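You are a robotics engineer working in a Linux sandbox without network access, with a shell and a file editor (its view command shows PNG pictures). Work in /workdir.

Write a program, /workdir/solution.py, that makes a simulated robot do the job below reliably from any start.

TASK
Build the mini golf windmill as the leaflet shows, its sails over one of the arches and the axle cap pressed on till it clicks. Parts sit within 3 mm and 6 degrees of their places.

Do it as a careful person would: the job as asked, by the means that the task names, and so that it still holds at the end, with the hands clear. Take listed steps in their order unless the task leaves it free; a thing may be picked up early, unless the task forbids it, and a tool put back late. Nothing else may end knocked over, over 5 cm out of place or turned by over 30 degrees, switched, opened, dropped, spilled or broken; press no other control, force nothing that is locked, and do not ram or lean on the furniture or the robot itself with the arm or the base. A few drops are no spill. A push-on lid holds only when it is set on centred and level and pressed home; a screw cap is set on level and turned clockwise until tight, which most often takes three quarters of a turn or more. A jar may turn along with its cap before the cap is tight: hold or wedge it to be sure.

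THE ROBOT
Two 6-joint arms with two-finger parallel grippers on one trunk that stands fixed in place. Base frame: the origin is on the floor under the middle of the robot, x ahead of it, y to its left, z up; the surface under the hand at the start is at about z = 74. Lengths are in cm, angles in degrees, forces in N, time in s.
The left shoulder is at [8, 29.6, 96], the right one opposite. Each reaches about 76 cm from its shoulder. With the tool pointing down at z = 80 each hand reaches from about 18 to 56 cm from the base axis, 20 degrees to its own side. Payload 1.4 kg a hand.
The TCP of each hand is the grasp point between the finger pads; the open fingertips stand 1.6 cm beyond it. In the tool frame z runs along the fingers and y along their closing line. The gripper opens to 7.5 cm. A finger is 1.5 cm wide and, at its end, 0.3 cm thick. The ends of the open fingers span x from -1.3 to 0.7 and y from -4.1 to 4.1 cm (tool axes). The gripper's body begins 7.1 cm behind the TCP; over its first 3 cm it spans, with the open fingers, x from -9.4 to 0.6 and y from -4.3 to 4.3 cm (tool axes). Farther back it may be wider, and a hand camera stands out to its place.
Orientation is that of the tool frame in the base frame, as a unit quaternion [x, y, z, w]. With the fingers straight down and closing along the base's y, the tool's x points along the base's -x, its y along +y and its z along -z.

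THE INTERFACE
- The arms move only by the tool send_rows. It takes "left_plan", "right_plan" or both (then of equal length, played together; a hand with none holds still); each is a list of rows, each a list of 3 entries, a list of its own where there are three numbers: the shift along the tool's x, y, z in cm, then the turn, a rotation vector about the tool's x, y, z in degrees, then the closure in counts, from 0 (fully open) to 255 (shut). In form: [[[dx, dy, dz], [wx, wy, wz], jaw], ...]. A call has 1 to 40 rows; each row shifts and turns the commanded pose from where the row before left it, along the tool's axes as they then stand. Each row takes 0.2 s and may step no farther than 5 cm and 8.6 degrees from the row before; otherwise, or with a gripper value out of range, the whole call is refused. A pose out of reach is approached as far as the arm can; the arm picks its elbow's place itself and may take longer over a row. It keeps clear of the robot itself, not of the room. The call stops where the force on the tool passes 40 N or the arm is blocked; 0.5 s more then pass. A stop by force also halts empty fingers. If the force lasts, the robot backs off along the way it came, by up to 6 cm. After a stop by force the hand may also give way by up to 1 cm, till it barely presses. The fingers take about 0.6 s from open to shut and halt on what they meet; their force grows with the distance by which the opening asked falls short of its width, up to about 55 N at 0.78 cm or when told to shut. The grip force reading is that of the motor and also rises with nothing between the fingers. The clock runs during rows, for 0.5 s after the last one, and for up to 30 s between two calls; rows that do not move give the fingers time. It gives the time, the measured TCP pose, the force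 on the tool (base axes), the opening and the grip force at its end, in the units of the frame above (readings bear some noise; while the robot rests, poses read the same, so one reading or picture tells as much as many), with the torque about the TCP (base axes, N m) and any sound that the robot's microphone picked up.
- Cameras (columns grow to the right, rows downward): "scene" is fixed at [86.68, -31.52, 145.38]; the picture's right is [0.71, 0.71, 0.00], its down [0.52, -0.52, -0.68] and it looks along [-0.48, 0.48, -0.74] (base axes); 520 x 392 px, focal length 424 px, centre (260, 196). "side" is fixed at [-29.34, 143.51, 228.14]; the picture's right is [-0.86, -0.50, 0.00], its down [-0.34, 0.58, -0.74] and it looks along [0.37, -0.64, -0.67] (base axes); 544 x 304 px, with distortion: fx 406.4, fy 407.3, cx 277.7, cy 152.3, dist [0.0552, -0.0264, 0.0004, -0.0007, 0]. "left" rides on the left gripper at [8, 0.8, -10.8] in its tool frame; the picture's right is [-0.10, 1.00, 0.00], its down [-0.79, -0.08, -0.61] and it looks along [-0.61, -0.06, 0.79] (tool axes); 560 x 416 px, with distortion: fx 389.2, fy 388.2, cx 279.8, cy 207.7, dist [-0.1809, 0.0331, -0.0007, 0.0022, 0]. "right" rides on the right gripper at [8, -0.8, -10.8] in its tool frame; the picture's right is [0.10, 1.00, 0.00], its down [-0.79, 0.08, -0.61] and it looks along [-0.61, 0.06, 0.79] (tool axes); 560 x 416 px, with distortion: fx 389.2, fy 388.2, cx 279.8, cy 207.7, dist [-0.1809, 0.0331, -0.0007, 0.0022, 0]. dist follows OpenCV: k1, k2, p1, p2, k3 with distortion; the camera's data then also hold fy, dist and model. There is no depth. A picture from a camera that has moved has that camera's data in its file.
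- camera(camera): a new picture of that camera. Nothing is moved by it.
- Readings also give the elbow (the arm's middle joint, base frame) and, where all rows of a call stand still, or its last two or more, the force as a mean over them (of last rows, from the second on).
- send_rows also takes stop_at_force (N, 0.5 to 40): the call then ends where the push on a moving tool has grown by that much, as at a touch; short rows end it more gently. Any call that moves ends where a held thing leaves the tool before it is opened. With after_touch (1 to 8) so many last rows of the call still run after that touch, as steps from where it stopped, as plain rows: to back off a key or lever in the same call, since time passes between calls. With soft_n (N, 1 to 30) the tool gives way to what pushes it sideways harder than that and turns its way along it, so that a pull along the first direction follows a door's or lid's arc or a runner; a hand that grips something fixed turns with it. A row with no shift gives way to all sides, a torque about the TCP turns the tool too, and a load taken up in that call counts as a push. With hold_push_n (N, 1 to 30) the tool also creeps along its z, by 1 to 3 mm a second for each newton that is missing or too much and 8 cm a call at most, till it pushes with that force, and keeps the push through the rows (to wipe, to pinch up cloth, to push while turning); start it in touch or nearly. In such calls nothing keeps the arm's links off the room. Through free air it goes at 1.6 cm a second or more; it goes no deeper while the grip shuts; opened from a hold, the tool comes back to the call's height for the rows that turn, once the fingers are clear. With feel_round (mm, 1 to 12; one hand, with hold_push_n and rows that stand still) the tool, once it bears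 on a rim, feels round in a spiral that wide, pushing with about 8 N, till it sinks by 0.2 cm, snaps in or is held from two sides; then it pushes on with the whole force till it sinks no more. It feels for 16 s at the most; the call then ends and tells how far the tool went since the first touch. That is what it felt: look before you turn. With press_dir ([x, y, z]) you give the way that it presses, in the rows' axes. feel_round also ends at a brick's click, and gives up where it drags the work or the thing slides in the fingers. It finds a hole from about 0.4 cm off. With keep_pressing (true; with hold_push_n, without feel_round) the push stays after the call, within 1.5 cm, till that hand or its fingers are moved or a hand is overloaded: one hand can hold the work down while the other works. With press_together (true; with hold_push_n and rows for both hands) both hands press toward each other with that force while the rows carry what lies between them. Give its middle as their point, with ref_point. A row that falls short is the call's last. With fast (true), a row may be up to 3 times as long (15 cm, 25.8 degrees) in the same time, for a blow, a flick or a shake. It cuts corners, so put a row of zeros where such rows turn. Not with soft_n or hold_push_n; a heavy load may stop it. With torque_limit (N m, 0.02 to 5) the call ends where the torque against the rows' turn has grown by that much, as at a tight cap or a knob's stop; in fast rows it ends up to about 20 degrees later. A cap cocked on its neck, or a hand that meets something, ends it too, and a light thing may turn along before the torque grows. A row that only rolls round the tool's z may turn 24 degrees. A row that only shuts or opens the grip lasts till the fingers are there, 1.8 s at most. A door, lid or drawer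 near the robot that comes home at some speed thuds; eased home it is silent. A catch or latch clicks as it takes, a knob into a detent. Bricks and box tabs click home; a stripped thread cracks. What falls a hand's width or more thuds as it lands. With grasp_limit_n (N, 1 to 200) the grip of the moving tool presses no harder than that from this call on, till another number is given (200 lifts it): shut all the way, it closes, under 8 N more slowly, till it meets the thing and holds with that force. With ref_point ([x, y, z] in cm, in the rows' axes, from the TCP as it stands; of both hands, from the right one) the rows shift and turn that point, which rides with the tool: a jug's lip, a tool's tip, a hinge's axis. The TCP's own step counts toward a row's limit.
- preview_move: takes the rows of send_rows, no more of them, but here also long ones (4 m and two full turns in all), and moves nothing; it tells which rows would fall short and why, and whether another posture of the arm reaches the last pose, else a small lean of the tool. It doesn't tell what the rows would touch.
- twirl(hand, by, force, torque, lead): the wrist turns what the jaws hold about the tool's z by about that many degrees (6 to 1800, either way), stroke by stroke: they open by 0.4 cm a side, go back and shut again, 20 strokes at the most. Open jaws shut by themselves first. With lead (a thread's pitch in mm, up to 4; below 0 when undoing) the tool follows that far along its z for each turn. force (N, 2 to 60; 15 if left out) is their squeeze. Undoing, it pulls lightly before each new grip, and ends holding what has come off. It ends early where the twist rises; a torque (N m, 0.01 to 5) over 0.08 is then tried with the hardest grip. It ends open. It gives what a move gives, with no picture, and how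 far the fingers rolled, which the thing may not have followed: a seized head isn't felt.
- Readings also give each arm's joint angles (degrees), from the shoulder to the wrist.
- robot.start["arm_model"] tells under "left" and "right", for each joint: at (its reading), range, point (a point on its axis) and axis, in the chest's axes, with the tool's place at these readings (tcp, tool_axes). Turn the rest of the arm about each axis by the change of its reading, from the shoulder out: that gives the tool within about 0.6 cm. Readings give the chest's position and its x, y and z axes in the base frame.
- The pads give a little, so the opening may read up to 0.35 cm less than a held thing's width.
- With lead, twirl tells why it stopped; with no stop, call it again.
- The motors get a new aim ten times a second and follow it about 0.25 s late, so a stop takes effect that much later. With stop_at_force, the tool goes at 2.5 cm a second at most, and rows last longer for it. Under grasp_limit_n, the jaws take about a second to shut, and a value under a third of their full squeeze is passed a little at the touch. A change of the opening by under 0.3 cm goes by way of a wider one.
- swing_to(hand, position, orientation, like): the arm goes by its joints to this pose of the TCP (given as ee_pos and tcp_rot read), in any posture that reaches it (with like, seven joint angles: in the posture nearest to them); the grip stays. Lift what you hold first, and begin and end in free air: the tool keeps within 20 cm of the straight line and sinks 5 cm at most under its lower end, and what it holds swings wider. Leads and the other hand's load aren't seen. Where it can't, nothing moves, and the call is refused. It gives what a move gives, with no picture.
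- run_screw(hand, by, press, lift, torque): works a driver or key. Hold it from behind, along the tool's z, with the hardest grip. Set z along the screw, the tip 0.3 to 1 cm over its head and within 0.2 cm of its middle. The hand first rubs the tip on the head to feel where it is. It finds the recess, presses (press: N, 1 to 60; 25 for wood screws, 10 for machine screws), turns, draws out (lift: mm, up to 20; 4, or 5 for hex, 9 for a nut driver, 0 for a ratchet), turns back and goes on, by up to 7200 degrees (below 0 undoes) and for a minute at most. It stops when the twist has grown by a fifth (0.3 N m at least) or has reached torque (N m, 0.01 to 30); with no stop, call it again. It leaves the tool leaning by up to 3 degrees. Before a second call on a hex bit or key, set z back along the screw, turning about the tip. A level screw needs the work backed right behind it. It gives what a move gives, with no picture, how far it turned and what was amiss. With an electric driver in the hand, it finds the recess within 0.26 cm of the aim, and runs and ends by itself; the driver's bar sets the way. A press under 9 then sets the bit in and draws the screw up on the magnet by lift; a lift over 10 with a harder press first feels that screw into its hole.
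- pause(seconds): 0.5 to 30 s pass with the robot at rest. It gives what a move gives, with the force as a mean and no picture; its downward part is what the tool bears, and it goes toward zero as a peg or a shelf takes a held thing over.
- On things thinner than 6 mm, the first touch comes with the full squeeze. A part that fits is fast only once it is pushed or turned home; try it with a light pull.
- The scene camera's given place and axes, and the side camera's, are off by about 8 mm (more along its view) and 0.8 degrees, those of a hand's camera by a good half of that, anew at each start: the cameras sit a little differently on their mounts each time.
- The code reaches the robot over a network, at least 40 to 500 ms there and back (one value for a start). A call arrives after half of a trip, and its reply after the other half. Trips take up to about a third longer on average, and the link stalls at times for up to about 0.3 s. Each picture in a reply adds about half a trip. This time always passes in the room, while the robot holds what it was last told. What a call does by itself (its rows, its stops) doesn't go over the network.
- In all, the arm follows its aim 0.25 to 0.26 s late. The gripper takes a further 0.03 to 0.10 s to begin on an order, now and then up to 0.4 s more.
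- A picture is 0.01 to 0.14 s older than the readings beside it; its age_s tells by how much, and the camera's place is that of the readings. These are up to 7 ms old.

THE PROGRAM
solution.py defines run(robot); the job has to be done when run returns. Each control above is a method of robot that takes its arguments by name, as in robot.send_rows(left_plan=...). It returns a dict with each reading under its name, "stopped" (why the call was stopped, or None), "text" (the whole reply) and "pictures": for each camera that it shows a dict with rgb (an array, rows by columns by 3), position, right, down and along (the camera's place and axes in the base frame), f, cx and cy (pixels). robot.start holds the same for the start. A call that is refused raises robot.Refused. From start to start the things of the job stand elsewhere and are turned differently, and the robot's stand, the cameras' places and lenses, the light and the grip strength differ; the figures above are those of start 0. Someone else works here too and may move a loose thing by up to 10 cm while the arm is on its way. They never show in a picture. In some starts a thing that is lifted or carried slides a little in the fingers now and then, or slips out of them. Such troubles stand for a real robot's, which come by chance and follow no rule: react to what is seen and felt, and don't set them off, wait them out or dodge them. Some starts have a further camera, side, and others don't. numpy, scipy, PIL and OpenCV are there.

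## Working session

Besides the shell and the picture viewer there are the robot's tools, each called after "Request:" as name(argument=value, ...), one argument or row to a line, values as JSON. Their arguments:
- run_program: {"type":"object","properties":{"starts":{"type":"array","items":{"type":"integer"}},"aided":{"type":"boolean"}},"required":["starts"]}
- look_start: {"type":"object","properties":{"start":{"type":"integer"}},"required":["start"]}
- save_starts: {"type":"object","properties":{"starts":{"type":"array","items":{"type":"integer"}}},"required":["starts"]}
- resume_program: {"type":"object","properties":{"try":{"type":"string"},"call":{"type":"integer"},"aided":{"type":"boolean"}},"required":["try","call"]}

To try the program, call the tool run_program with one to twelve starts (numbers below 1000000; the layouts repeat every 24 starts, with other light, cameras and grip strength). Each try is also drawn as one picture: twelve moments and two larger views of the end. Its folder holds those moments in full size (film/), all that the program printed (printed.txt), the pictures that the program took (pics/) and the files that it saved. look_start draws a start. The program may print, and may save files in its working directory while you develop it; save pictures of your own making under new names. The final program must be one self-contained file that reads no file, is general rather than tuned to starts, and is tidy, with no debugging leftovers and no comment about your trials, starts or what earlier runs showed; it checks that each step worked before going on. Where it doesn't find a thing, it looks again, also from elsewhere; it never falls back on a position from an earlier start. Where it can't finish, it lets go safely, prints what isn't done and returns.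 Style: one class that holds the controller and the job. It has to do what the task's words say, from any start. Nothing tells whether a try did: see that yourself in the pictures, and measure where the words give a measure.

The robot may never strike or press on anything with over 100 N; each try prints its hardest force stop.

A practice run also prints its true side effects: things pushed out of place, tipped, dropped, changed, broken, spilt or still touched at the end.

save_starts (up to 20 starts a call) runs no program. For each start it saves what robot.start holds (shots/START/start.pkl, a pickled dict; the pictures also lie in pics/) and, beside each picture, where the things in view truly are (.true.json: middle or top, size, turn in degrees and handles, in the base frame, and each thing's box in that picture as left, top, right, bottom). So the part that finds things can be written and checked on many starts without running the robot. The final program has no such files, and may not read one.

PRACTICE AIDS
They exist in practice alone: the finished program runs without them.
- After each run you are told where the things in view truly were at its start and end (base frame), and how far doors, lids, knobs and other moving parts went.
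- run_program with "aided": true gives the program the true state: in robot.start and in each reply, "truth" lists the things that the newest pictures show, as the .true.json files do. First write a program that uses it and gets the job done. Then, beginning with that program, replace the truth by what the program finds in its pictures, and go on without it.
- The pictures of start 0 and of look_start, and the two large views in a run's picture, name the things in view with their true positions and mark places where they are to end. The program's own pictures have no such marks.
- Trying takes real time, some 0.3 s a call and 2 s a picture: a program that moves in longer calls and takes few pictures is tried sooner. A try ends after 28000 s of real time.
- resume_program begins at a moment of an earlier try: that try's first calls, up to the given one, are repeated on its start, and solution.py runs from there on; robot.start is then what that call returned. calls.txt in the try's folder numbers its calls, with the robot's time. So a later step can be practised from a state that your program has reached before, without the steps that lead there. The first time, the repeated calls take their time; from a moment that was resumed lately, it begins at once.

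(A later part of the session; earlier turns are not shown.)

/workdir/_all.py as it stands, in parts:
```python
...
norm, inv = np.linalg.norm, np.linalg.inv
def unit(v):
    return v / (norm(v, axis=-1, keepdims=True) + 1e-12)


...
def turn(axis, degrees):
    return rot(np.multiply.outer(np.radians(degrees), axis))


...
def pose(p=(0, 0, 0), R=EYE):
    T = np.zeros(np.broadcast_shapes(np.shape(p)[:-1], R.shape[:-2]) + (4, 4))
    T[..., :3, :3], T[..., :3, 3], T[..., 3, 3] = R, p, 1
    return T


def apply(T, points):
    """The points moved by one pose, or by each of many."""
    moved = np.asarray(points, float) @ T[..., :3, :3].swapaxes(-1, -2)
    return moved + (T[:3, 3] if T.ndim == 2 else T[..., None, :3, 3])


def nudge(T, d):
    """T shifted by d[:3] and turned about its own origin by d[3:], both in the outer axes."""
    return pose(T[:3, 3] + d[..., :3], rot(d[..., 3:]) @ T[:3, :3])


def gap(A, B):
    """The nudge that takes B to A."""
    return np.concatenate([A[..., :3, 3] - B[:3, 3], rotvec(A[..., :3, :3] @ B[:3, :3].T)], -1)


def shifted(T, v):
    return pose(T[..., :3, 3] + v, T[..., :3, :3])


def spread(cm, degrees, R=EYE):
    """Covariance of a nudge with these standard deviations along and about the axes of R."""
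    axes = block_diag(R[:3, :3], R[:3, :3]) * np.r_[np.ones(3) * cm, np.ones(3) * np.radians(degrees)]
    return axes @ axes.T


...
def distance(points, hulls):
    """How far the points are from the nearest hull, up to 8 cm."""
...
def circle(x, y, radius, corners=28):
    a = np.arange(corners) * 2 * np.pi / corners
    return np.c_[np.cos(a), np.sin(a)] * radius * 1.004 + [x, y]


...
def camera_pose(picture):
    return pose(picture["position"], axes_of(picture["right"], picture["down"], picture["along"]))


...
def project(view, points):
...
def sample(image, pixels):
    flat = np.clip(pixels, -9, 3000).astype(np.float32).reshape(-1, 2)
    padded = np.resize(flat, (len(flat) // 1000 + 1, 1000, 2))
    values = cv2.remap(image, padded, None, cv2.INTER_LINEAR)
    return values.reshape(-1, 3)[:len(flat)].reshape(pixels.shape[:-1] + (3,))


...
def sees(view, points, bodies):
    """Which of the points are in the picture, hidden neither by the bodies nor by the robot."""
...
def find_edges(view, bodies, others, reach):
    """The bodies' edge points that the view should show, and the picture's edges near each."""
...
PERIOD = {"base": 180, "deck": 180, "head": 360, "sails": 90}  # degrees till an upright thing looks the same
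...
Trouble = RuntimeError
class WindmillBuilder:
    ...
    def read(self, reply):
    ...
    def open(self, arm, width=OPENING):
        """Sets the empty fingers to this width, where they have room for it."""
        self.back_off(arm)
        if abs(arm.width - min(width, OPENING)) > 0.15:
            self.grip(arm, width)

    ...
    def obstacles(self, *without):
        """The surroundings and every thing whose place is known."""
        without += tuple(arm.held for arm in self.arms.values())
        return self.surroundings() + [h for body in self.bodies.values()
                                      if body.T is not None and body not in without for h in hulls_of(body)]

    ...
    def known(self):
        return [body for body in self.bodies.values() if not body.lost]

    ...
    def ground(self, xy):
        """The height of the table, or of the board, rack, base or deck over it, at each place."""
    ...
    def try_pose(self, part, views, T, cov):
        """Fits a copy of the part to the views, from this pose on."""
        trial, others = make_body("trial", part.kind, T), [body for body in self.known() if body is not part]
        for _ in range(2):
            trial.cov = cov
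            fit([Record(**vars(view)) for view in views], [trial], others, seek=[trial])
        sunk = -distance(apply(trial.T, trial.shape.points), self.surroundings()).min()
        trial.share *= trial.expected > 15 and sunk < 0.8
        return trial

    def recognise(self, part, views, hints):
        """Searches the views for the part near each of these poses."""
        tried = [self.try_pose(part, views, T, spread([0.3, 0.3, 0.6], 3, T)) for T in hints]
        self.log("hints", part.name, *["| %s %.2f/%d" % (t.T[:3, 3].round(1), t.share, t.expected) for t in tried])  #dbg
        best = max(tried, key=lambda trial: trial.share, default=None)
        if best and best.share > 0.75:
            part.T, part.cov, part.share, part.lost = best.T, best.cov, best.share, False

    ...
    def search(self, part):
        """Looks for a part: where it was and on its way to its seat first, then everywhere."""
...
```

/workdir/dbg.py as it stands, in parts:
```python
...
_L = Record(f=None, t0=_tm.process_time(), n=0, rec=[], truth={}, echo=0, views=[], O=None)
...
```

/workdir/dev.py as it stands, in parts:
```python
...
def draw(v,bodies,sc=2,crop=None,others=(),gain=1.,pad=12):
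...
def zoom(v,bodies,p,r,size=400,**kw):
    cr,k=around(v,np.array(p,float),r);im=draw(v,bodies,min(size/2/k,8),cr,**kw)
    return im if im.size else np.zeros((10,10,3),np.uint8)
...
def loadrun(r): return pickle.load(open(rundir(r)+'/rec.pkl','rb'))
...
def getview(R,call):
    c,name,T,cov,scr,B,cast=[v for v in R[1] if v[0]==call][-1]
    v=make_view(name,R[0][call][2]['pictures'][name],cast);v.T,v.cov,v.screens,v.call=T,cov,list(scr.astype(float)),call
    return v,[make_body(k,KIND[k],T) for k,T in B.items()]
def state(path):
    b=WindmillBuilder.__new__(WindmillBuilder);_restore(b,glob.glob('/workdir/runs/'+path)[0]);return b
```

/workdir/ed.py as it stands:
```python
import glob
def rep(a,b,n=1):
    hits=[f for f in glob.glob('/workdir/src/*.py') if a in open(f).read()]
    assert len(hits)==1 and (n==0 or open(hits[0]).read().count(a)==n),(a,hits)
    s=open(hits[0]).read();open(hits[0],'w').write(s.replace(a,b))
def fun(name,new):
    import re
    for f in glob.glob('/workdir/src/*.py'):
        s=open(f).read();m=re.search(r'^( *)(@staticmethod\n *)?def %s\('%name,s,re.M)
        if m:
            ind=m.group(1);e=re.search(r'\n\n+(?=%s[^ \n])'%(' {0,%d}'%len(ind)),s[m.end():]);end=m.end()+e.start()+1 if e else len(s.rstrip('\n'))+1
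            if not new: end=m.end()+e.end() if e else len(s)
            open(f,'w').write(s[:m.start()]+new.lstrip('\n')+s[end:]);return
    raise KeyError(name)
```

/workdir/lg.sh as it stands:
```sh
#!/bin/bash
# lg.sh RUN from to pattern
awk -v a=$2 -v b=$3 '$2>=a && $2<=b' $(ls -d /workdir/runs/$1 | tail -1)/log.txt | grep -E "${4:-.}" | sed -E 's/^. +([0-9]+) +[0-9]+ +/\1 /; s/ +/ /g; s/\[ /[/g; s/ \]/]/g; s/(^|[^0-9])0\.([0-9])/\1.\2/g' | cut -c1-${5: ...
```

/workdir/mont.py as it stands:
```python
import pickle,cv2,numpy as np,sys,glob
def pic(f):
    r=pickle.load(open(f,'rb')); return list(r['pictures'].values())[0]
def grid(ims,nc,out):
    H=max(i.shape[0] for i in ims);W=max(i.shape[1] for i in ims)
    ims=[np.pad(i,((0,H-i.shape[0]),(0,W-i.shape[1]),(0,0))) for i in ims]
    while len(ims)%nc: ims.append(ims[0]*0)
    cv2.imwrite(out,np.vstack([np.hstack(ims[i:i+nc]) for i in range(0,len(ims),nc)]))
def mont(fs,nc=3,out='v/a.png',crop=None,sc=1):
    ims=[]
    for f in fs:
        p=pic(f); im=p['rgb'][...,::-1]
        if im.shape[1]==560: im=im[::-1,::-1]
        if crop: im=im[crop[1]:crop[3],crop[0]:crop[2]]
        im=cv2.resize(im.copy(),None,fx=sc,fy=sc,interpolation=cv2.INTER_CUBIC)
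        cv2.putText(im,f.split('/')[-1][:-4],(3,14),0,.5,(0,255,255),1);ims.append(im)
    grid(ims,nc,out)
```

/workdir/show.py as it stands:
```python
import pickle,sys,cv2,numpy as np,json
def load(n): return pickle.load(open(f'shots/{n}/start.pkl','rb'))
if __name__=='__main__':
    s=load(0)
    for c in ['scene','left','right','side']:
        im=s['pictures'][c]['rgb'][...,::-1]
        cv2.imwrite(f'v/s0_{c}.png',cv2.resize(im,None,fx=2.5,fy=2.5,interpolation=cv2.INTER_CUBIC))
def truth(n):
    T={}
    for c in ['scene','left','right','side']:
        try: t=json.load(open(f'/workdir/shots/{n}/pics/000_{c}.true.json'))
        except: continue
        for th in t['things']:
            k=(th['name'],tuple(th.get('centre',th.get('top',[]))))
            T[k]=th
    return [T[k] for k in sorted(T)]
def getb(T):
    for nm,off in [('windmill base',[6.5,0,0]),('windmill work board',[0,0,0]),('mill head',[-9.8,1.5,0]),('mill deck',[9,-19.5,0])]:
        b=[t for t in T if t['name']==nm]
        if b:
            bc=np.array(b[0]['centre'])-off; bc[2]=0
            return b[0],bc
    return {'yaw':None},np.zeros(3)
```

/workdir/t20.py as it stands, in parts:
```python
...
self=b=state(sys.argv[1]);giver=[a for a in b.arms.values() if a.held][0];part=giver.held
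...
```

```bash
cd /workdir && cat src/b_colour.py; sed -n '1,75p' src/f_see.py; sed -n '/^def resemblance/,$p' src/f_see.py; sed -n '/^def prism/,/^def wire/p;/^def make_shape/,$p' src/c_solid.py; grep -n "^def " src/a_geom.py src/c_solid.py | cut -d: -f3 | tr '\n' ';'
```

```text
# ---------------------------------------------------------------- colours

# Mean and spread of log(red / green), log(blue / green) and log brightness, after white balance.
COLOURS = {
    "any": (0.0, 0.0, 4.5, 99.0, 99.0, 99.0),
    "green": (-0.47, -0.37, 4.76, 0.24, 0.18, 0.7),
    "board": (0.21, -0.09, 4.57, 0.13, 0.13, 0.7),
    "wood": (0.22, -0.23, 4.60, 0.17, 0.17, 0.9),
    "card": (0.26, -0.23, 4.75, 0.15, 0.16, 0.9),
    "flute": (0.27, -0.18, 4.60, 0.28, 0.22, 0.9),
    "cork": (0.29, -0.26, 4.70, 0.15, 0.16, 0.9),
    "red": (0.88, -0.06, 4.40, 0.32, 0.20, 0.9),
    "white": (0.05, 0.02, 5.40, 0.13, 0.13, 0.6),
    "grey": (0.10, -0.01, 4.95, 0.12, 0.11, 0.8),
    "blue": (-0.18, 0.38, 4.65, 0.25, 0.20, 0.8),
    "yellow": (0.26, -0.80, 4.75, 0.18, 0.28, 0.9),
    "hole": (0.25, -0.25, 3.60, 0.60, 0.60, 0.7),
    "finger": (0.07, 0.05, 4.10, 0.17, 0.17, 0.7),
}
COLOUR_INDEX = {name: i for i, name in enumerate(COLOURS)}
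COLOUR_TABLE = np.array(list(COLOURS.values()), np.float32)


def likeness(tones, colour):
    """How well tones (..., 3) match the colours with these indices, from 0 to 1."""
    row = COLOUR_TABLE[colour]
    off = (tones - row[..., :3]) / row[..., 3:]
    return np.exp(-0.5 * np.einsum("...i,...i", off, off))


# ---------------------------------------------------------------- seeing

SCAN_STEP = 0.5  # pixels


def camera_pose(picture):
    return pose(picture["position"], axes_of(picture["right"], picture["down"], picture["along"]))


def make_view(name, picture, cast):
    """A picture with its camera's pose, the covariance of that pose and what screens its sight."""
    rgb = np.asarray(picture["rgb"], np.float32)
    red, green, blue = np.log(rgb + 12).transpose(2, 0, 1)
    tones = np.dstack([red - green, blue - green, np.log(rgb.mean(2) + 12)]) - cast
    return Record(name=name, size=np.array(rgb.shape[1::-1]), level=np.sqrt(rgb + 20),
                  tones=tones.astype(np.float32), dist=np.array(picture.get("dist", np.zeros(5))),
                  focal=np.array([picture["f"], picture.get("fy", picture["f"])]),
                  centre=np.array([picture["cx"], picture["cy"]]) - 0.5,
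                  T=camera_pose(picture), cov=spread(0.9, 0.7), screens=[])


def project(view, points):
    x, y, depth = np.moveaxis((points - view.T[:3, 3]) @ view.T[:3, :3], -1, 0)
    x, y = x / np.maximum(depth, 0.01), y / np.maximum(depth, 0.01)
    k1, k2, p1, p2, k3 = view.dist
    r2 = np.minimum(x * x + y * y, 1.5)
    k = 1 + r2 * (k1 + r2 * (k2 + r2 * k3)) + np.clip(2 * p1 * y + 2 * p2 * x, -0.1, 0.1)
    return np.stack([x * k + p2 * r2, y * k + p1 * r2], -1) * view.focal + view.centre


def sample(image, pixels):
    flat = np.clip(pixels, -9, 3000).astype(np.float32).reshape(-1, 2)
    padded = np.resize(flat, (len(flat) // 1000 + 1, 1000, 2))
    values = cv2.remap(image, padded, None, cv2.INTER_LINEAR)
    return values.reshape(-1, 3)[:len(flat)].reshape(pixels.shape[:-1] + (3,))


def shows(view, pixels):
    u, v = pixels[..., 0], pixels[..., 1]
    return (u > 3) & (v > 3) & (u < view.size[0] - 4) & (v < view.size[1] - 4)


def sees(view, points, bodies):
    """Which of the points are in the picture, hidden neither by the bodies nor by the robot."""
    seen = shows(view, project(view, points))
    for body in bodies:
        back = inv(body.T)
        local, eye = apply(back, points), apply(back, view.T[:3, 3])
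        for solid in body.shape.solids:
            seen[seen] = ~hides(solid, local[seen], eye)
    seen[seen] = ~screened(apply(inv(view.T), points[seen]), np.zeros(3), view.screens)
    return seen


def outline_of(shape, T, eye):
    """The edge points of a shape that face the eye, with the colours to expect on both sides."""
    to_eye = unit(apply(inv(T), eye) - shape.points)
    facing = np.einsum("nij,nj->ni", shape.normals, to_eye)
    crease = (facing > 0).all(1)
    i = np.flatnonzero((facing > 0).any(1) & ~(crease & (shape.only_outline | (facing.min(1) < 0.15))))
    sideways = np.cross(shape.tangents[i], to_eye[i])
    side = np.einsum("nkj,nj->nk", shape.inwards[i], sideways)
    colours = [np.where((facing[i] > 0.1) & (side * sign > 0), shape.colours[i], 0).max(1)
               for sign in (-1, 1)]
    return (apply(T, shape.points[i]), shape.tangents[i] @ T[:3, :3].T, sideways @ T[:3, :3].T,
            np.stack(colours, 1), shape.lengths[i], shape.edge[i])


def find_edges(view, bodies, others, reach):
    """The bodies' edge points that the view should show, and the picture's edges near each."""
    rows = [outline_of(body.shape, body.T, view.T[:3, 3]) for body in bodies]
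    columns = [np.concatenate(column) for column in zip(*rows)]
    columns.append(np.repeat(np.arange(len(rows)), [len(row[0]) for row in rows]))
    seen = sees(view, columns[0], bodies + [b for b in others if b not in bodies])
    points, tangents, _, colours, lengths, edge, body = (column[seen] for column in columns)
def resemblance(view, shape, R, spots, margin):
    """How much the picture looks like the shape, turned by R, at each of the spots: 0 to 1."""
    scores = np.zeros(len(spots))
    tiles = np.floor(spots[:, :2] / 16) @ [1, 100]
    for tile in np.unique(tiles):
        here = np.flatnonzero(tiles == tile)
        T = pose(spots[here].mean(0), R)
        points, _, sideways, colours, lengths, _ = outline_of(shape, T, view.T[:3, 3])
        local, eye = apply(inv(T), points), apply(inv(T), view.T[:3, 3])
        weight = lengths * norm(sideways, axis=1)
        for solid in shape.solids:
            weight = weight * ~hides(solid, local, eye)
        count = int(np.clip(weight.sum() / 4, 32, 120))
        i = np.searchsorted(weight.cumsum(), (np.arange(count) + 0.5) / count * weight.sum())
        pairs = (points[i] - T[:3, 3])[:, None] + unit(sideways[i])[:, None] * [[-margin], [margin]]
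        pixels = project(view, spots[here, None, None] + pairs)
        tones = sample(view.tones, pixels)
        contrast = (tones[:, :, 0] - tones[:, :, 1]) ** 2 @ [3, 3, 1]
        alike = (likeness(tones, colours[i]) * shows(view, pixels)).prod(2)
        scores[here] = (alike * contrast / (contrast + 0.05)).mean(1)
    return scores


def prism(outline, low, high, axis, ends, sides=None, marks=(), smooth=False, rims=(-1, 1)):
    """An extruded outline with the colours of its ends and sides, and marks drawn on its ends.

    A mark is (outline, colour, end), with end 1 for the high end and -1 for the low one. `rims`
    names the ends whose rims are sharp; `smooth` sides show only as an outline. An edge is stored
    as its two ends, its faces' normals, the ways into these faces, their colours, and whether it
    shows only as an outline.
    """
    sides, rows = sides or ends, []
    for a, b, normal, before in sides_of(outline):
        for end in rims:
            up = Z * (high if end > 0 else low)
            rows.append((a + up, b + up, Z * end, normal, -normal, -Z * end, ends, sides, False))
        if np.cross(before, normal)[2] > 0 or before @ normal < 0.8:
            rows.append((a + Z * low, a + Z * high, normal, before, np.cross(Z, normal),
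                         np.cross(before, Z), sides, sides, smooth or before @ normal > 0.8))
    for mark, colour, end in marks:
        up = Z * (high if end > 0 else low)
        for a, b, normal, _ in sides_of(mark):
            rows.append((a + up, b + up, Z * end, Z * end, normal, -normal, ends, colour, False))
    edges = np.array([row[:6] for row in rows]) @ ALONG[axis].T
    corners = edges[:, :2].reshape(-1, 3)
    middle = (corners.min(0) + corners.max(0)) / 2
    return Record(outline=np.array(outline, float), low=low, high=high, axes=ALONG[axis],
                  edges=edges, colours=[[COLOUR_INDEX[name] for name in row[6:8]] for row in rows],
                  only_outline=[row[8] for row in rows], middle=middle,
                  radius=norm(corners - middle, axis=1).max())


def wire(corners, inside, colour, facing):
def make_shape(pieces, step=0.4, hulls=None):
    """A rigid thing made of prisms, with sample points along all its edges."""
    edges = np.concatenate([p.edges for p in pieces])
    lengths = norm(edges[:, 1] - edges[:, 0], axis=1)
    counts = np.maximum(1, np.round(lengths / step)).astype(int)
    edge = np.repeat(np.arange(len(edges)), counts)
    share = np.concatenate([(np.arange(n) + 0.5) / n for n in counts])[:, None]
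    edges = edges[edge]
    return Record(solids=[p for p in pieces if p.outline is not None], edge=edge,
                  points=edges[:, 0] * (1 - share) + edges[:, 1] * share,
                  tangents=unit(edges[:, 1] - edges[:, 0]), normals=edges[:, 2:4],
                  inwards=edges[:, 4:6], lengths=(lengths / counts)[edge],
                  colours=np.concatenate([p.colours for p in pieces])[edge],
                  only_outline=np.concatenate([p.only_outline for p in pieces])[edge],
                  hulls=np.array(hulls or [hull(p.edges[:, :2].reshape(-1, 3)) for p in pieces]))


def hulls_of(body):
    return list(body.shape.hulls @ inv(body.T))


def unit(v);def rot(w);def rotvec(T);def turn(axis, degrees);def axes_of(x, y, z);def pose(p=(0, 0, 0), R=EYE);def apply(T, points);def nudge(T, d);def gap(A, B);def shifted(T, v);def spread(cm, degrees, R=EYE);def limited(v, length);def across(v, direction);def hull(points, margin=0.0);def box(xs, ys, zs);def capsule(a, b, radius);def distance(points, hulls);def screened(points, eye, hulls);def rect(x, y, half_x, half_y);def circle(x, y, radius, corners=28);def mirrored(right_half);def sides_of(outline);def prism(outline, low, high, axis, ends, sides=None, marks=(), smooth=False, rims=(-1, 1));def wire(corners, inside, colour, facing);def hides(solid, points, eye);def make_shape(pieces, step=0.4, hulls=None);def hulls_of(body);
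```

```bash
cd /workdir && grep -h "hints" runs/03[123]*/log.txt | awk '{ $1=$2=$3=""; print}' | python3 -c "
import sys,re
for l in sys.stdin:
    n=l.split('|')[0].strip()[6:];c=[(float(a),int(b),p) for p,a,b in re.findall(r'(\[[^\]]*\]) ([\d.]+)/(\d+)',l)]
    if c and max(c)[0]>.7: print(n,max(c),end=' ; ')
"; echo; grep -h "detect" runs/03[12]*/log.txt | python3 -c "
import sys,re,collections
D=collections.defaultdict(list)
for l in sys.stdin:
    n=l.split('|')[0].split('detect')[1].strip();c=[(float(a),int(b),float(s)) for s,a,b in re.findall(r'\] ([\d.]+) ([\d.]+)/(\d+)',l)]
    D[n].append(max(c))
for k,v in D.items(): print(k,v)
"; ./lg.sh 033_start3 60 400 'detect|leaning|STATE' 210 | head -14; ./lg.sh 033_start19 0 2000 'confirm spacer|plan spacer|TROUBLE the sp' 150;  ./lg.sh 032_start107 0 2000 'confirm spacer|plan spacer|TROUBLE the sp|detect spacer' 150
```

```text
sails (0.97, 169, '[ 2.6 -0.1 21.4]') ; sails (0.98, 218, '[ 2.5 0.1 21.5]') ; first arched wall (1.0, 306, '[9.6 0.1 2.5]') ; sails (0.97, 185, '[ 2.6 -0. 21.5]') ; first arched wall (0.98, 318, '[9.7 0. 2.4]') ; sails (0.97, 213, '[ 2.6 -0.1 21.5]') ; sails (0.99, 175, '[ 2.5 -0.2 21.5]') ; first plain wall (0.96, 377, '[ 8.2 17. 3. ]') ; spacer (0.98, 45, '[-16.8 8.1 0.9]') ; spacer (1.0, 83, '[-16.8 8.1 0.9]') ; spacer (1.0, 82, '[-16.8 8.1 0.8]') ; spacer (1.0, 80, '[-16.8 8.1 0.9]') ; spacer (0.99, 85, '[-16.8 8.1 0.9]') ; spacer (0.99, 85, '[-16.8 8.1 0.8]') ; spacer (0.99, 81, '[-16.8 8.1 0.8]') ; sails (0.96, 187, '[ 2.6 0.3 21.4]') ; first arched wall (0.97, 293, '[9.6 0.1 2.5]') ; sails (0.95, 158, '[ 2.6 -0.1 21.3]') ; cap (1.0, 53, '[-17.7 18.8 -0. ]') ; cap (1.0, 76, '[-17.7 18.8 -0. ]') ; cap (1.0, 82, '[ 0.6 0.2 21.6]') ; first arched wall (0.99, 305, '[ 9.7 -0.1 2.5]') ; sails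 (0.96, 589, '[ 2.5 0.1 21.4]') ; sails (0.98, 637, '[ -6.5 -19. 0.7]') ; cap (0.94, 62, '[-2.1 11.7 2. ]') ; first arched wall (0.99, 307, '[-4.5 20.2 1.8]') ; first arched wall (0.97, 315, '[ 9.7 -0.1 2.4]') ; spacer (0.99, 84, '[-4.7 29. 0.8]') ; spacer (0.97, 93, '[ 1.6 0.4 21.5]') ; spacer (0.93, 76, '[ 1.5 0.4 21.5]') ; sails (0.97, 178, '[ 2.6 0. 21.5]') ; first plain wall (0.88, 18, '[-12.6 22.1 -0.1]') ; first plain wall (0.89, 70, '[11.1 22.3 0.7]') ; first arched wall (0.92, 251, '[ 9.7 -0.2 2.4]') ; second arched wall (0.79, 35, '[-10.1 20.5 0.7]') ; 
sails [(0.98, 783, 0.58), (0.96, 852, 0.55), (1.0, 565, 0.57), (0.99, 525, 0.66), (0.98, 993, 0.61), (0.98, 782, 0.57), (0.98, 1011, 0.58), (0.99, 714, 0.6), (0.98, 815, 0.63), (0.97, 641, 0.61)]
deck [(1.0, 627, 0.47), (1.0, 701, 0.48), (0.98, 633, 0.49), (1.0, 610, 0.54), (1.0, 721, 0.48), (0.99, 520, 0.62), (0.98, 547, 0.45), (1.0, 770, 0.45), (1.0, 639, 0.46), (1.0, 695, 0.43), (1.0, 707, 0.52)]
tube [(0.99, 187, 0.45), (0.99, 266, 0.47), (0.99, 172, 0.42), (1.0, 144, 0.49), (0.24, 375, 0.31), (0.99, 96, 0.52), (0.97, 273, 0.49), (0.97, 227, 0.41), (0.99, 173, 0.48), (0.99, 146, 0.51), (0.98, 271, 0.59)]
cap [(0.97, 35, 0.56), (0.98, 112, 0.58), (1.0, 32, 0.64), (0.99, 41, 0.49), (0.87, 57, 0.48), (0.97, 61, 0.61), (1.0, 47, 0.56), (1.0, 45, 0.49), (1.0, 85, 0.59), (1.0, 39, 0.58)]
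spacer [(0.99, 93, 0.64), (1.0, 41, 0.34), (0.99, 83, 0.6), (1.0, 43, 0.55), (0.63, 49, 0.3), (1.0, 20, 0.42), (0.99, 78, 0.52), (0.85, 76, 0.45), (0.99, 78, 0.53), (0.99, 45, 0.44), (0.99, 93, 0.45), (0.81, 48, 0.37)]
71 STATE trouble 71 call 71 t 120.8
86 detect first plain wall | [1.7 29.4 1.4] .43 .33/146 | [1.9 29. 1.1] .42 .25/106 | [3.3 29.9 1.3] .40 .00/35 | [-10.5 19.7 2.7] .39 .27/206 | [3.3 16.7 2.4] .39 .34/320
127 detect first plain wall | [12.8 -24. .9] .44 .47/352 | [2.5 19.3 2.2] .42 .38/429 | [13. -14.6 .5] .40 .51/319 | [-8.3 25.1 3.1] .39 .46/372 | [.2 25.9 .4] .38 .39/176
127 STATE trouble 127 call 127 t 215.0
152 detect first plain wall | [3.5 20.1 1.6] .41 .00/24 | [4.2 29.9 2.4] .39 .31/57 | [2.4 21.5 1.1] .39 .56/78 | [10.9 19.5 2.8] .39 .35/151 | [8.3 15.6 2.7] .38 .27/135
152 leaning | [2.7 22.1 .5] .73/16 | [2.5 21.6 1.] .56/72 | [2.3 21.1 1.9] .00/70 | [2.3 21.1 1.9] .00/69 | [2.4 20.2 1.] .43/72 | [2.8 21.7 .4] .00/42
193 detect first plain wall | [-6.8 13.8 2.3] .43 .55/274 | [12.4 -25.3 1.1] .41 .31/303 | [-5.7 19.3 3.] .40 .26/421 | [-5.8 22.1 3.4] .39 .25/242 | [-4.8 18.8 3.1] .39 .27/462
193 leaning | [-6.6 13.8 2.5] .47/470 | [-8.4 14.3 1.9] .40/433 | [-8.2 13.7 2.3] .00/146 | [-6.8 13.8 2.3] .49/384 | [-6.8 13.9 2.2] .42/444 | [-6.8 14. 2.] .43/449
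193 STATE trouble 193 call 193 t 335.2
206 detect first plain wall | [2.6 27.7 1.9] .39 .53/76 | [6.1 30.2 2.] .37 .44/63 | [2.4 18.9 2.3] .36 .50/139 | [3.8 15.4 2.4] .36 .26/308 | [3.5 22. 2.1] .36 .37/95
206 leaning | [2.8 27.5 1.7] .43/52 | [1.8 27.4 2.5] .52/74 | [1.7 27.1 1.8] .44/85 | [2.1 27.3 .9] .00/31 | [3.6 27.9 1.1] .49/61 | [2.8 27.9 1.] .16/36
247 detect first plain wall | [-8.2 14.9 2.5] .49 .57/234 | [13.7 -15.2 1.6] .44 .00/170 | [-7.5 24.6 2.5] .43 .31/337 | [-5.7 27.5 2.5] .42 .26/325 | [-12.5 24.4 2.5] .41 .28/194
247 leaning | [-6.8 14.9 2.6] .46/283 | [-8.2 14.4 2.8] .57/291 | [-8.7 14.9 2.7] .53/202 | [-8.7 14.9 2.8] .54/202 | [-8.2 14. 2.] .51/187 | [-6.8 14.6 1.6] .74/103
247 STATE trouble 247 call 247 t 438.2
661 plan spacer left 1.03 = .49 + .55 best .49 .38 [0. 0. .39] [-.17 0. -.98]
661 plan spacer right 3.49 = 2.11 + 1.38 best 2.11 .39 [0. 0. .52] [-.64 0. -.77]
668 confirm spacer .88/58 [-4.72 29.01 .87] est-true [-.02 .01 .07] true [-4.7 29. .8] tilt 0 yaw -178.0
677 confirm spacer .53/63 [-4.76 28.98 .84] est-true [-.06 -.02 .04] true [-4.7 29. .8] tilt 0 yaw -178.0
687 confirm spacer .51/63 [-4.78 28.96 .83] est-true [-.08 -.04 .03] true [-4.7 29. .8] tilt 0 yaw -178.0
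687 TROUBLE the spacer isn't seen where it was
702 plan spacer left 1.14 = .51 + .58 best .51 .38 [0. 0. .39] [-.17 0. -.98]
702 plan spacer right 3.61 = 2.01 + 1.41 best 2.01 .39 [0. 0. .52] [-.64 0. -.77]
707 confirm spacer .81/57 [-4.72 29.03 .89] est-true [-.02 .03 .09] true [-4.7 29. .8] tilt 0 yaw -178.0
716 confirm spacer .42/63 [-4.72 29.03 .89] est-true [-.02 .03 .09] true [-4.7 29. .8] tilt 0 yaw -178.0
804 TROUBLE the spacer doesn't sit as it should
829 plan spacer left .51 = .07 + .40 best .05 .39 [0. 0. .13] [-.5 0. -.87]
829 plan spacer right .59 = .08 + .41 best .05 .39 [0. 0. .13] [-.5 0. -.87]
836 confirm spacer 1.00/37 [1.43 .39 21.44] est-true [-.07 .09 .04] true [1.5 .3 21.4] tilt 90 yaw 87.0
843 confirm spacer 1.00/43 [1.44 .39 21.44] est-true [-.06 .09 .04] true [1.5 .3 21.4] tilt 90 yaw 87.0
47 detect spacer | [-3.4 25.4 3.] .30 .63/49 | [3.1 15.5 2.6] .30 .48/128 | [3.8 18. 2.4] .29 .48/72 | [-5.1 20.7 3.1] .27 .48/67 | [-5.2 18.7 3.3] .2
47 detect spacer | [-4.1 20.8 4.] .43 .53/37 | [-12.2 25. 2.6] .42 1.00/20 | [11.1 -35.9 1.] .41 .35/56 | [11. -38.1 .9] .41 .35/53 | [-12.2 21.2 2.5]
583 plan spacer left 1.62 = 1.00 + .62 best 1.00 .24 [0. 0. .53] [-.87 0. -.5]
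583 plan spacer right inf = inf + 1.45 best inf .28 [0. 0. .29] [0. 0. -1.]
590 confirm spacer .45/24 [-12.2 24.97 2.58] 
595 confirm spacer .48/26 [-12.2 24.97 2.58] 
595 TROUBLE the spacer isn't seen where it was
609 detect spacer | [-11.1 30.6 .8] .52 .99/78
609 plan spacer left 1.17 = .83 + .34 best .73 .24 [0. 0. .17] [-.17 0. -.98]
609 plan spacer right 3.24 = 2.54 + .70 best .44 .28 [0. 0. .17] [-.17 0. -.98]
614 confirm spacer 1.00/53 [-11.14 30.58 .84] 
621 confirm spacer .99/62 [-11.14 30.57 .83] 
```

```bash
cd /workdir && python3 - <<'E'
import re,glob,numpy as np
n=0
for f in sorted(glob.glob('runs/0[123]*/log.txt')):
    out=[];parts=set()
    for l in open(f):
        m=re.search(r'^1 +(\d+) +\d+ measure ([a-z ]+) ([\d.]+)/.*slid \[([^\]]*)\]',l)
        if m:
            parts.add(m[2]);d=np.array(m[4].split(),float)
            if float(m[3])>.7 and (np.linalg.norm(d[:3])>.45 or np.linalg.norm(d[3:])>5): out.append('%s@%s %.1f/%.0f'%(m[2],m[1],np.linalg.norm(d[:3]),np.linalg.norm(d[3:])))
        if 'was stopped' in l: out.append(l.strip()[-70:])
    if len(parts)>6: n+=1; print(f[5:-8],out[:5]) if out else None
print(n)
E
```

```text
015_start3 ['first arched wall@196 0.6/3']
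023_start49 ['spacer@584 0.6/1']
023_start52 ['sails@759 0.6/8', 'cap@951 0.3/6']
023_start55 ['sails@674 0.2/10']
025_start48 ['first arched wall@35 0.6/1', 'first arched wall@39 0.6/2', 'first arched wall@79 0.7/2', 'sails@520 0.1/9']
026_start73 ['first plain wall@74 0.5/1', 'spacer@576 0.6/1']
026_start76 ['sails@675 0.3/8']
026_start79 ['spacer@598 0.5/0']
026_start83 ['second arched wall@309 0.6/1']
026_start84 ['sails@767 0.1/9']
026_start88 ['sails@646 0.3/13']
028_start74 ['second plain wall@138 0.6/1']
029_start100 ['sails@873 0.2/10']
029_start72 ['second plain wall@134 0.6/0', 'sails@836 0.2/8']
029_start96 ['first arched wall@196 0.7/2', 'first arched wall@203 1.0/4', 'first arched wall@233 0.7/4', 'sails@792 0.2/9']
031_start103 ['first plain wall@74 0.6/1', 'first arched wall@230 0.5/1']
031_start109 ['first arched wall@290 0.5/4', 'second arched wall@333 0.5/1', 'sails@745 0.2/9']
031_start112 ['first arched wall@284 0.7/1', 'sails@725 0.3/7', 'cap@809 0.2/10']
031_start96 ['sails@759 0.2/7']
032_start107 ['second arched wall@298 0.5/1', 'sails@718 0.1/7']
032_start110 ['sails@654 0.2/5']
032_start119 ['first arched wall@295 0.7/8', 'sails@725 0.3/8']
032_start122 ['sails@709 0.1/6']
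032_start124 ['sails@763 0.3/7']
033_start17 ['second arched wall@308 1.3/1', 'sails@766 0.2/5']
033_start19 ['first plain wall@74 0.5/1', 'second plain wall@144 0.8/1']
34
```

```bash
cd /workdir && ./lg.sh 033_start17 0 2000 'cap' 110 | sed -n '/DROP cap/,/RETRY/p' | grep -v "^[0-9]* [a-z]* [0-9.]*/" | head -24; cat t33.py
```

```text
847 DROP cap [-7.64 8.62 15.78]
865 hints cap | [-7.7 8.9 16.2] .11/93 | [-16.3 9.5 -.7] .04/61 | [.9 -.1 21.4] .09/84 | [.1 .3 21.3] .10/95
865 detect cap | [-2.1 10.6 1.1] .33 .39/62 | [-2. 12.3 .5] .21 .31/48 | [-.5 10.5 .8] .15 .29/51
865 detect cap | [-2.2 11.8 2.] .66 .96/51
865 FOUND cap [-2.18 11.78 2.04] [-.03 1. -.09] False
865 plan cap left inf = inf + 1.28 best inf .15 [0. 0. 1.09] [0. 0. -1.]
865 plan cap right inf = inf + .67 best inf .12 [0. 0. 1.09] [0. 0. -1.]
865 TROUBLE no hand can take the cap to its place
890 hints cap | [-2.1 11.7 2.] .94/62 | [-16.4 9.8 -.3] .03/50 | [1. -.2 21.4] .00/35 | [-.4 -.5 21.7] .18/35
890 FOUND cap [-2.13 11.73 1.98] [-.03 1. -.07] True
890 plan cap left 10.61 = 1.93 + 8.45 best 1.93 .15 [0. 0. .7] [-1. 0. -0.]
890 plan cap right inf = inf + .62 best inf .12 [0. 0. 1.09] [0. 0. -1.]
895 confirm cap 1.00/41 [-2.17 11.79 1.98] est-true [.02 .04 -.09] true [-2.2 11.1 2.] tilt 84 yaw 2.0
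903 confirm cap .94/47 [-2.19 11.86 1.91] est-true [.01 .11 -.16] true [-2.2 11.1 2.] tilt 84 yaw 2.0
908 end cap [inf]
908 MEET cap 1.3737498889823516 [-6.57 8.88 91.36 74.71 17.68 -68.73] [58.77 18.53 120.42 -38.6 18.61 77.87] [
917 measure cap .88/63 .98/52 [-3.12 14.1 5.49 -1.36 18.61 54.97] slid [0. -.03 -.14 -.1 2. 1.26] on [6.87 .01
923 meeting cap .89/68 est-true [.05 .1 -.03] true [-2.7 13.3 27.2] tilt 105 yaw -33.0
931 meeting cap .89/60 est-true [.06 .08 -.02] true [-2.7 13.3 27.2] tilt 105 yaw -33.0
939 meeting cap .74/31 est-true [.03 .07 -.03] true [-2.7 13.3 27.2] tilt 105 yaw -33.0
945 end cap [.45]
952 STATE cap again call 952 t 1097.8
955 measure cap .92/63 .96/121 [-3. .15 -.01 -0. .11 -.03] slid [-.11 .02 .04 -.14 .16 -.29] on [6.81 .05 19.4
963 measure cap .82/57 .95/118 [-1.66 -.13 -.02 .02 -.83 -.48] slid [.04 -0. .01 .44 .24 -.22] on [6.81 .06 19
exec(open('dev.py').read())
R=loadrun(sys.argv[1]);ims=[]
for a in sys.argv[2:]:
    c,p,r,*raw=a.split(':');v,B=getview(R,int(c))
    if raw: B=B[:1]
    ims.append(zoom(v,B,eval(p),float(r),size=380,gain=1.5))
H=max(i.shape[0] for i in ims);W=max(i.shape[1] for i in ims);n=min(len(ims),3 if len(ims)!=4 else 4)
o=np.zeros((H*((len(ims)+n-1)//n),W*n,3),np.uint8)
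for k,i in enumerate(ims): o[k//n*H:k//n*H+i.shape[0],k%n*W:k%n*W+i.shape[1]]=i
cv2.imwrite('v/a.png',o)
```

```bash
cd /workdir && python3 - <<'E'
exec(open('dev.py').read())
R=loadrun('033_start17');ims=[]
calls=[v[0] for v in R[1] if 850<v[0]<965 and v[1] in('left','right')]
T0=[v for v in R[1] if v[0]==895][0][5]['cap']
for c in calls:
    v,B=getview(R,c);T=([b.T for b in B if b.name=='cap']+[T0])[0];out=[]
    for z,s in((0,-1),(1.3,1)):
        P=apply(T,np.array([np.c_[circle(0,0,r,12),np.full(12,z)] for r in(.2,.9)]))
        f=s*T[:3,2]@unit(v.T[:3,3]-P[0,0]);t=np.median(sample(v.tones,project(v,P))[...,2],1)
        if f>0: out.append('z%.1f face %.2f seen %d dark %.2f'%(z,f,sees(v,P.reshape(-1,3),[b for b in B if b.name!='cap']).sum(),t[1]-t[0]))
    print(c,v.name,*out)
    im=zoom(v,B[:1],apply(T,.65*Z),2.2,150,gain=1.3);im=cv2.resize(im,(150,150));cv2.putText(im,str(c),(2,12),0,.4,(0,255,255));ims.append(im)
grid(ims,7,'v/a.png')
E
```

```text
857 left z1.3 face 0.16 seen 24 dark 0.02
861 left z0.0 face 0.01 seen 24 dark 0.01
865 left z0.0 face 0.35 seen 24 dark 0.00
870 left z1.3 face 0.44 seen 24 dark 0.32
874 left z1.3 face 0.24 seen 24 dark 0.02
878 left z0.0 face 0.15 seen 24 dark 0.01
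882 left z1.3 face 0.17 seen 24 dark 0.18
886 left z0.0 face 0.08 seen 24 dark -0.01
890 left z0.0 face 0.62 seen 24 dark -0.01
895 left z1.3 face 0.36 seen 24 dark -0.08
903 left z1.3 face 0.48 seen 24 dark 0.02
916 left z1.3 face 0.55 seen 24 dark 0.49
917 right z1.3 face 0.77 seen 24 dark 1.61
922 left z1.3 face 0.55 seen 24 dark 0.43
923 right z1.3 face 0.68 seen 23 dark 0.71
930 left z1.3 face 0.55 seen 22 dark 0.40
931 right z1.3 face 0.63 seen 24 dark 0.66
938 left z1.3 face 0.54 seen 0 dark 0.01
939 right z1.3 face 0.57 seen 22 dark 0.40
954 left z0.0 face 0.18 seen 24 dark -0.01
955 right z1.3 face 0.54 seen 24 dark 0.84
962 left z0.0 face 0.13 seen 24 dark 0.07
963 right z1.3 face 0.53 seen 24 dark 0.82
```

View /workdir/v/a.png

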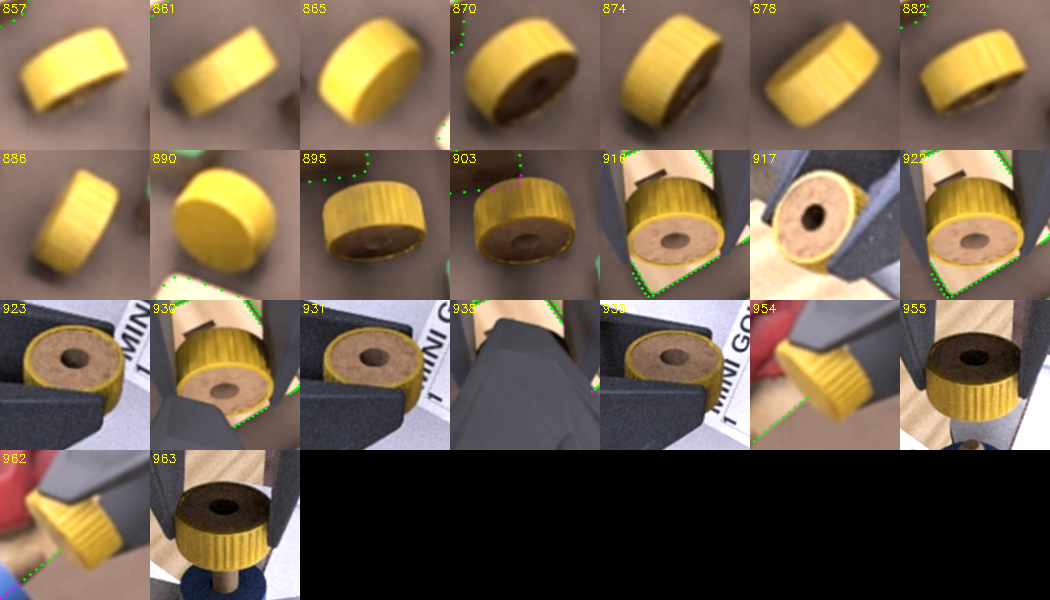

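```bash
cd /workdir && python3 - <<'E'
from ed import *
fun('detect','''    def guesses(self, part, views, turns, xy, margin):
        """The poses of the part, resting on the ground in these turns and with its middle over these
        places, that the views resemble most, each after its score."""
        others, shape, guesses = self.known(), part.shape, []
        for view in views:
            view.clear = clearings(view, others)
        for R in turns:
            points = (shape.points - shape.middle) @ R.T
            foot = points[points[:, 2] < points[:, 2].min() + 0.1].mean(0)
            spots = np.c_[xy, self.ground(xy + foot[:2]) - foot[2]]
            spots = spots[distance(spots, self.obstacles(part)) > 0.5 * min(-foot[2], 1)]
            total, weight = np.zeros(len(spots)), np.full(len(spots), 0.15)
            for view in views:
                here = sees(view, spots - 0.5 * foot * Z, others)
                sharpness = np.minimum(1, view.focal[0] / norm(spots[here] - view.T[:3, 3], axis=1) / 10)
                total[here] += sharpness * resemblance(view, shape, R, spots[here] - R @ shape.middle, margin)
                weight[here] += sharpness
            scores = total / weight
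            guesses += [(scores[i], pose(spots[i] - R @ shape.middle, R)) for i in np.argsort(-scores)[:60]]
        return sorted(guesses, key=lambda guess: -guess[0])

    def sweep(self, part, views, turns, middle, half, margin, tries):
        """Searches an area for the part in these turns, and fits so many of the best guesses."""
        xy = np.stack(np.meshgrid(*(m + np.arange(-h, h, 1.5 * margin) for m, h in zip(middle, half))), -1)
        centre, size, tried = pose(part.shape.middle), part.shape.radius, []
        for score, T in self.guesses(part, views, turns, xy.reshape(-1, 2), margin):
            if all(norm(gap(T @ centre, trial.T @ centre)[:3]) > 1.5 for trial in tried):
                tried.append(self.try_pose(part, views, T, spread([margin, margin, 0.5 * margin + 0.1], 7)))
                tried[-1].score = score
                if len(tried) == tries or (tried[-1].share > 0.9 and tried[-1].expected > 20 * size):
                    break
        self.log("detect", part.name, *["| %s %.2f %.2f/%d" % (t.T[:3, 3].round(1), t.score, t.share, t.expected) for t in tried])  #dbg
        best = max(tried, key=lambda trial: trial.share + trial.score, default=None)
        if best and best.share > 0.5 and best.score > 0.2:
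            if best.share < 0.88:  # it may lean on something
                tilts = np.c_[np.zeros((6, 3)), turn(Z, np.arange(6) * 60) @ X * min(0.45, 1.3 / size)]
                leaning = shifted(nudge(best.T @ centre, tilts), 0.3 * Z) @ inv(centre)
                tried = [self.try_pose(part, views, T, spread(margin, 7)) for T in leaning]
                best = max(tried + [best], key=lambda trial: trial.share)
                self.log("leaning", *["| %s %.2f/%d" % (t.T[:3, 3].round(1), t.share, t.expected) for t in tried])  #dbg
            if best.share > 0.8:
                part.T, part.cov, part.lost = best.T, best.cov, False

    def detect(self, part, views, hints=(), middle=(0, 0), half=(24, 38)):
        """Searches the views for a lost part: at the hinted poses, then in each way that it can lie."""
        if not views:
            raise Trouble("the pictures don't show the work place")
        self.recognise(part, views, hints)
        margin = np.clip(0.12 * part.shape.radius, 0.22, 0.55)
        for rest in part.rests:
            if part.lost:
                period = PERIOD.get(part.kind, 1) if abs(rest[2, 2]) > 0.9 else 360 / (1 + part.round)
                angles = np.arange(-period / 2, period / 2, np.degrees(2 * margin / part.shape.radius))
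                self.sweep(part, views, turn(Z, angles) @ rest, middle, half, margin, 5)
''')
rep('''trial.share *= trial.expected > 15 and sunk < 0.8''','''trial.share *= trial.expected > min(11 * part.shape.radius, 60) and sunk < 0.8''')
rep('''    return Record(solids=[p for p in pieces if p.outline is not None], edge=edge,
                  points=edges[:, 0] * (1 - share) + edges[:, 1] * share,
''','''    points = edges[:, 0] * (1 - share) + edges[:, 1] * share
    middle = (points.min(0) + points.max(0)) / 2
    return Record(solids=[p for p in pieces if p.outline is not None], edge=edge, points=points,
                  middle=middle, radius=norm(points - middle, axis=1).max(),
''')
rep('''def resemblance(view, shape, R, spots, margin):
    """How much the picture looks like the shape, turned by R, at each of the spots: 0 to 1."""
''','''def clearings(view, bodies):
    """For each pixel, how far it is from the nearest edge of these bodies."""
    blank = np.ones(view.size[::-1], np.uint8)
    blank[tuple(find_edges(view, bodies, (), 1).pixels.round().astype(int).T[::-1])] = 0
    return np.dstack([cv2.distanceTransform(blank, cv2.DIST_L2, 3)] * 3)


def resemblance(view, shape, R, spots, margin):
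    """How much the picture looks like the shape, turned by R, at each of the spots: 0 to 1. Edges
    that belong to known things count less."""
''')
rep('''        scores[here] = (alike * contrast / (contrast + 0.05)).mean(1)
''','''        if view.clear is not None:
            half = norm(pixels[:, :, 0] - pixels[:, :, 1], axis=2) / 2 + 0.1
            alike *= np.clip(sample(view.clear, pixels.mean(2))[..., 0] / half, 0.3, 1)
        scores[here] = (alike * contrast / (contrast + 0.05)).mean(1)
''')
rep("T=camera_pose(picture), cov=spread(0.9, 0.7), screens=[])","T=camera_pose(picture), cov=spread(0.9, 0.7), screens=[], clear=None)")
E
cat > t34.py <<'E'
import os;os.environ['OMP_NUM_THREADS']=os.environ['OPENBLAS_NUM_THREADS']='1'
exec(open('dev.py').read())
run,st,name,lo,hi=sys.argv[1:6]
R=loadrun(run);b=state(run+'/state_trouble_%s.pkl'%st);_L.echo=1
for a in b.arms.values(): a.held=None
p=b.bodies[name];last=p.T;p.lost=True
views=[getview(R,v[0])[0] for v in R[1] if int(lo)<v[0]<=int(hi)];print(len(views),last[:3,3])
for n,m in eval(sys.argv[6]):
    t=time.time();p.lost=True
    b.sweep(p,views,Rotation.random(n,random_state=b.rng).as_matrix(),last[:2,3],(9,9),m,12);print(n,m,'%.0fs'%(time.time()-t),p.lost,p.T[:3,3],p.T[2,:3])
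E
./lg.sh 033_start9 0 2000 'STATE trouble|hints second' 40 | head -3
(python3 t34.py 033_start3 71 'first plain wall' 71 86 '[(600,.8),(600,.8)]' > /tmp/a.txt 2>&1 &  wait); cut -c1-420 /tmp/a.txt
```

```text
347 STATE trouble 347 call 347 t 396.0
362 hints second arched wall | [4. 1.8 1
403 hints second arched wall | [3.1 2.2 
3 [ 8.78 10.98  6.33]
detect first plain wall | [14.2  4.7  4.2] 0.55 0.46/234 | [17.7  5.7  1.7] 0.55 0.00/197 | [17.2  4.8  2.2] 0.54 0.00/198 | [17.5  4.4  1.9] 0.54 0.00/184 | [17.5  7.   2. ] 0.52 0.00/195 | [13.   7.2  6. ] 0.52 0.73/190 | [12.8  8.8  6.2] 0.51 0.75/186 | [14.9  4.8  2.8] 0.51 0.00/179 | [17.4  5.2  2. ] 0.49 0.00/199 | [17.6  3.   1.1] 0.49 0.00/196 | [17.1  4.2  2.4] 0.49 0.00/166 | [17.6  6.9  1.9] 0.49 0.00/195
leaning | [11.5  9.8  8.7] 0.63/196 | [13.3  9.7  5.7] 0.74/187 | [13.3 10.1  7. ] 0.70/187 | [13.7  9.8  5.4] 0.68/189 | [13.2  9.3  5.9] 0.67/193 | [13.   9.5  6.2] 0.70/189
600 0.8 16s True [ 8.78 10.98  6.33] [-0.   -0.01  1.  ]
detect first plain wall | [13.1 10.9  6.3] 0.58 0.00/182 | [11.8  9.9  7.9] 0.57 0.60/197 | [13.1  0.6  5.9] 0.56 0.00/153 | [12.3  8.9  6.8] 0.55 0.71/193 | [12.1  1.8  7.7] 0.54 0.61/172 | [13.3  2.8  6.2] 0.54 0.00/158 | [18.6  7.9  1. ] 0.52 0.00/188 | [13.6  9.9  7.5] 0.52 0.00/184 | [18.6  7.1  0.9] 0.51 0.00/183 | [18.7  6.2  0.8] 0.51 0.00/178 | [11.8  8.6  7.2] 0.51 0.69/190 | [16.1  6.7  3.2] 0.50 0.00/207
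leaning | [11.2  9.9  8. ] 0.61/198 | [11.6  9.   7.6] 0.69/194 | [12.5  8.7  6.6] 0.74/191 | [12.7  9.   6.3] 0.74/188 | [12.8  9.7  6.3] 0.72/190 | [12.1  9.2  7. ] 0.69/197
600 0.8 16s True [ 8.78 10.98  6.33] [-0.   -0.01  1.  ]
```

```bash
cd /workdir && python3 - <<'E'
exec(open('dev.py').read())
ims=[]
for run,lo,hi in(('033_start3',71,86),('033_start9',347,362)):
    R=loadrun(run)
    for c in [v[0] for v in R[1] if lo<v[0]<=hi]:
        v,B=getview(R,c);ims.append(draw(v,B,.8))
grid(ims,3,'v/a.png')
E
```

```text
(no output)
```

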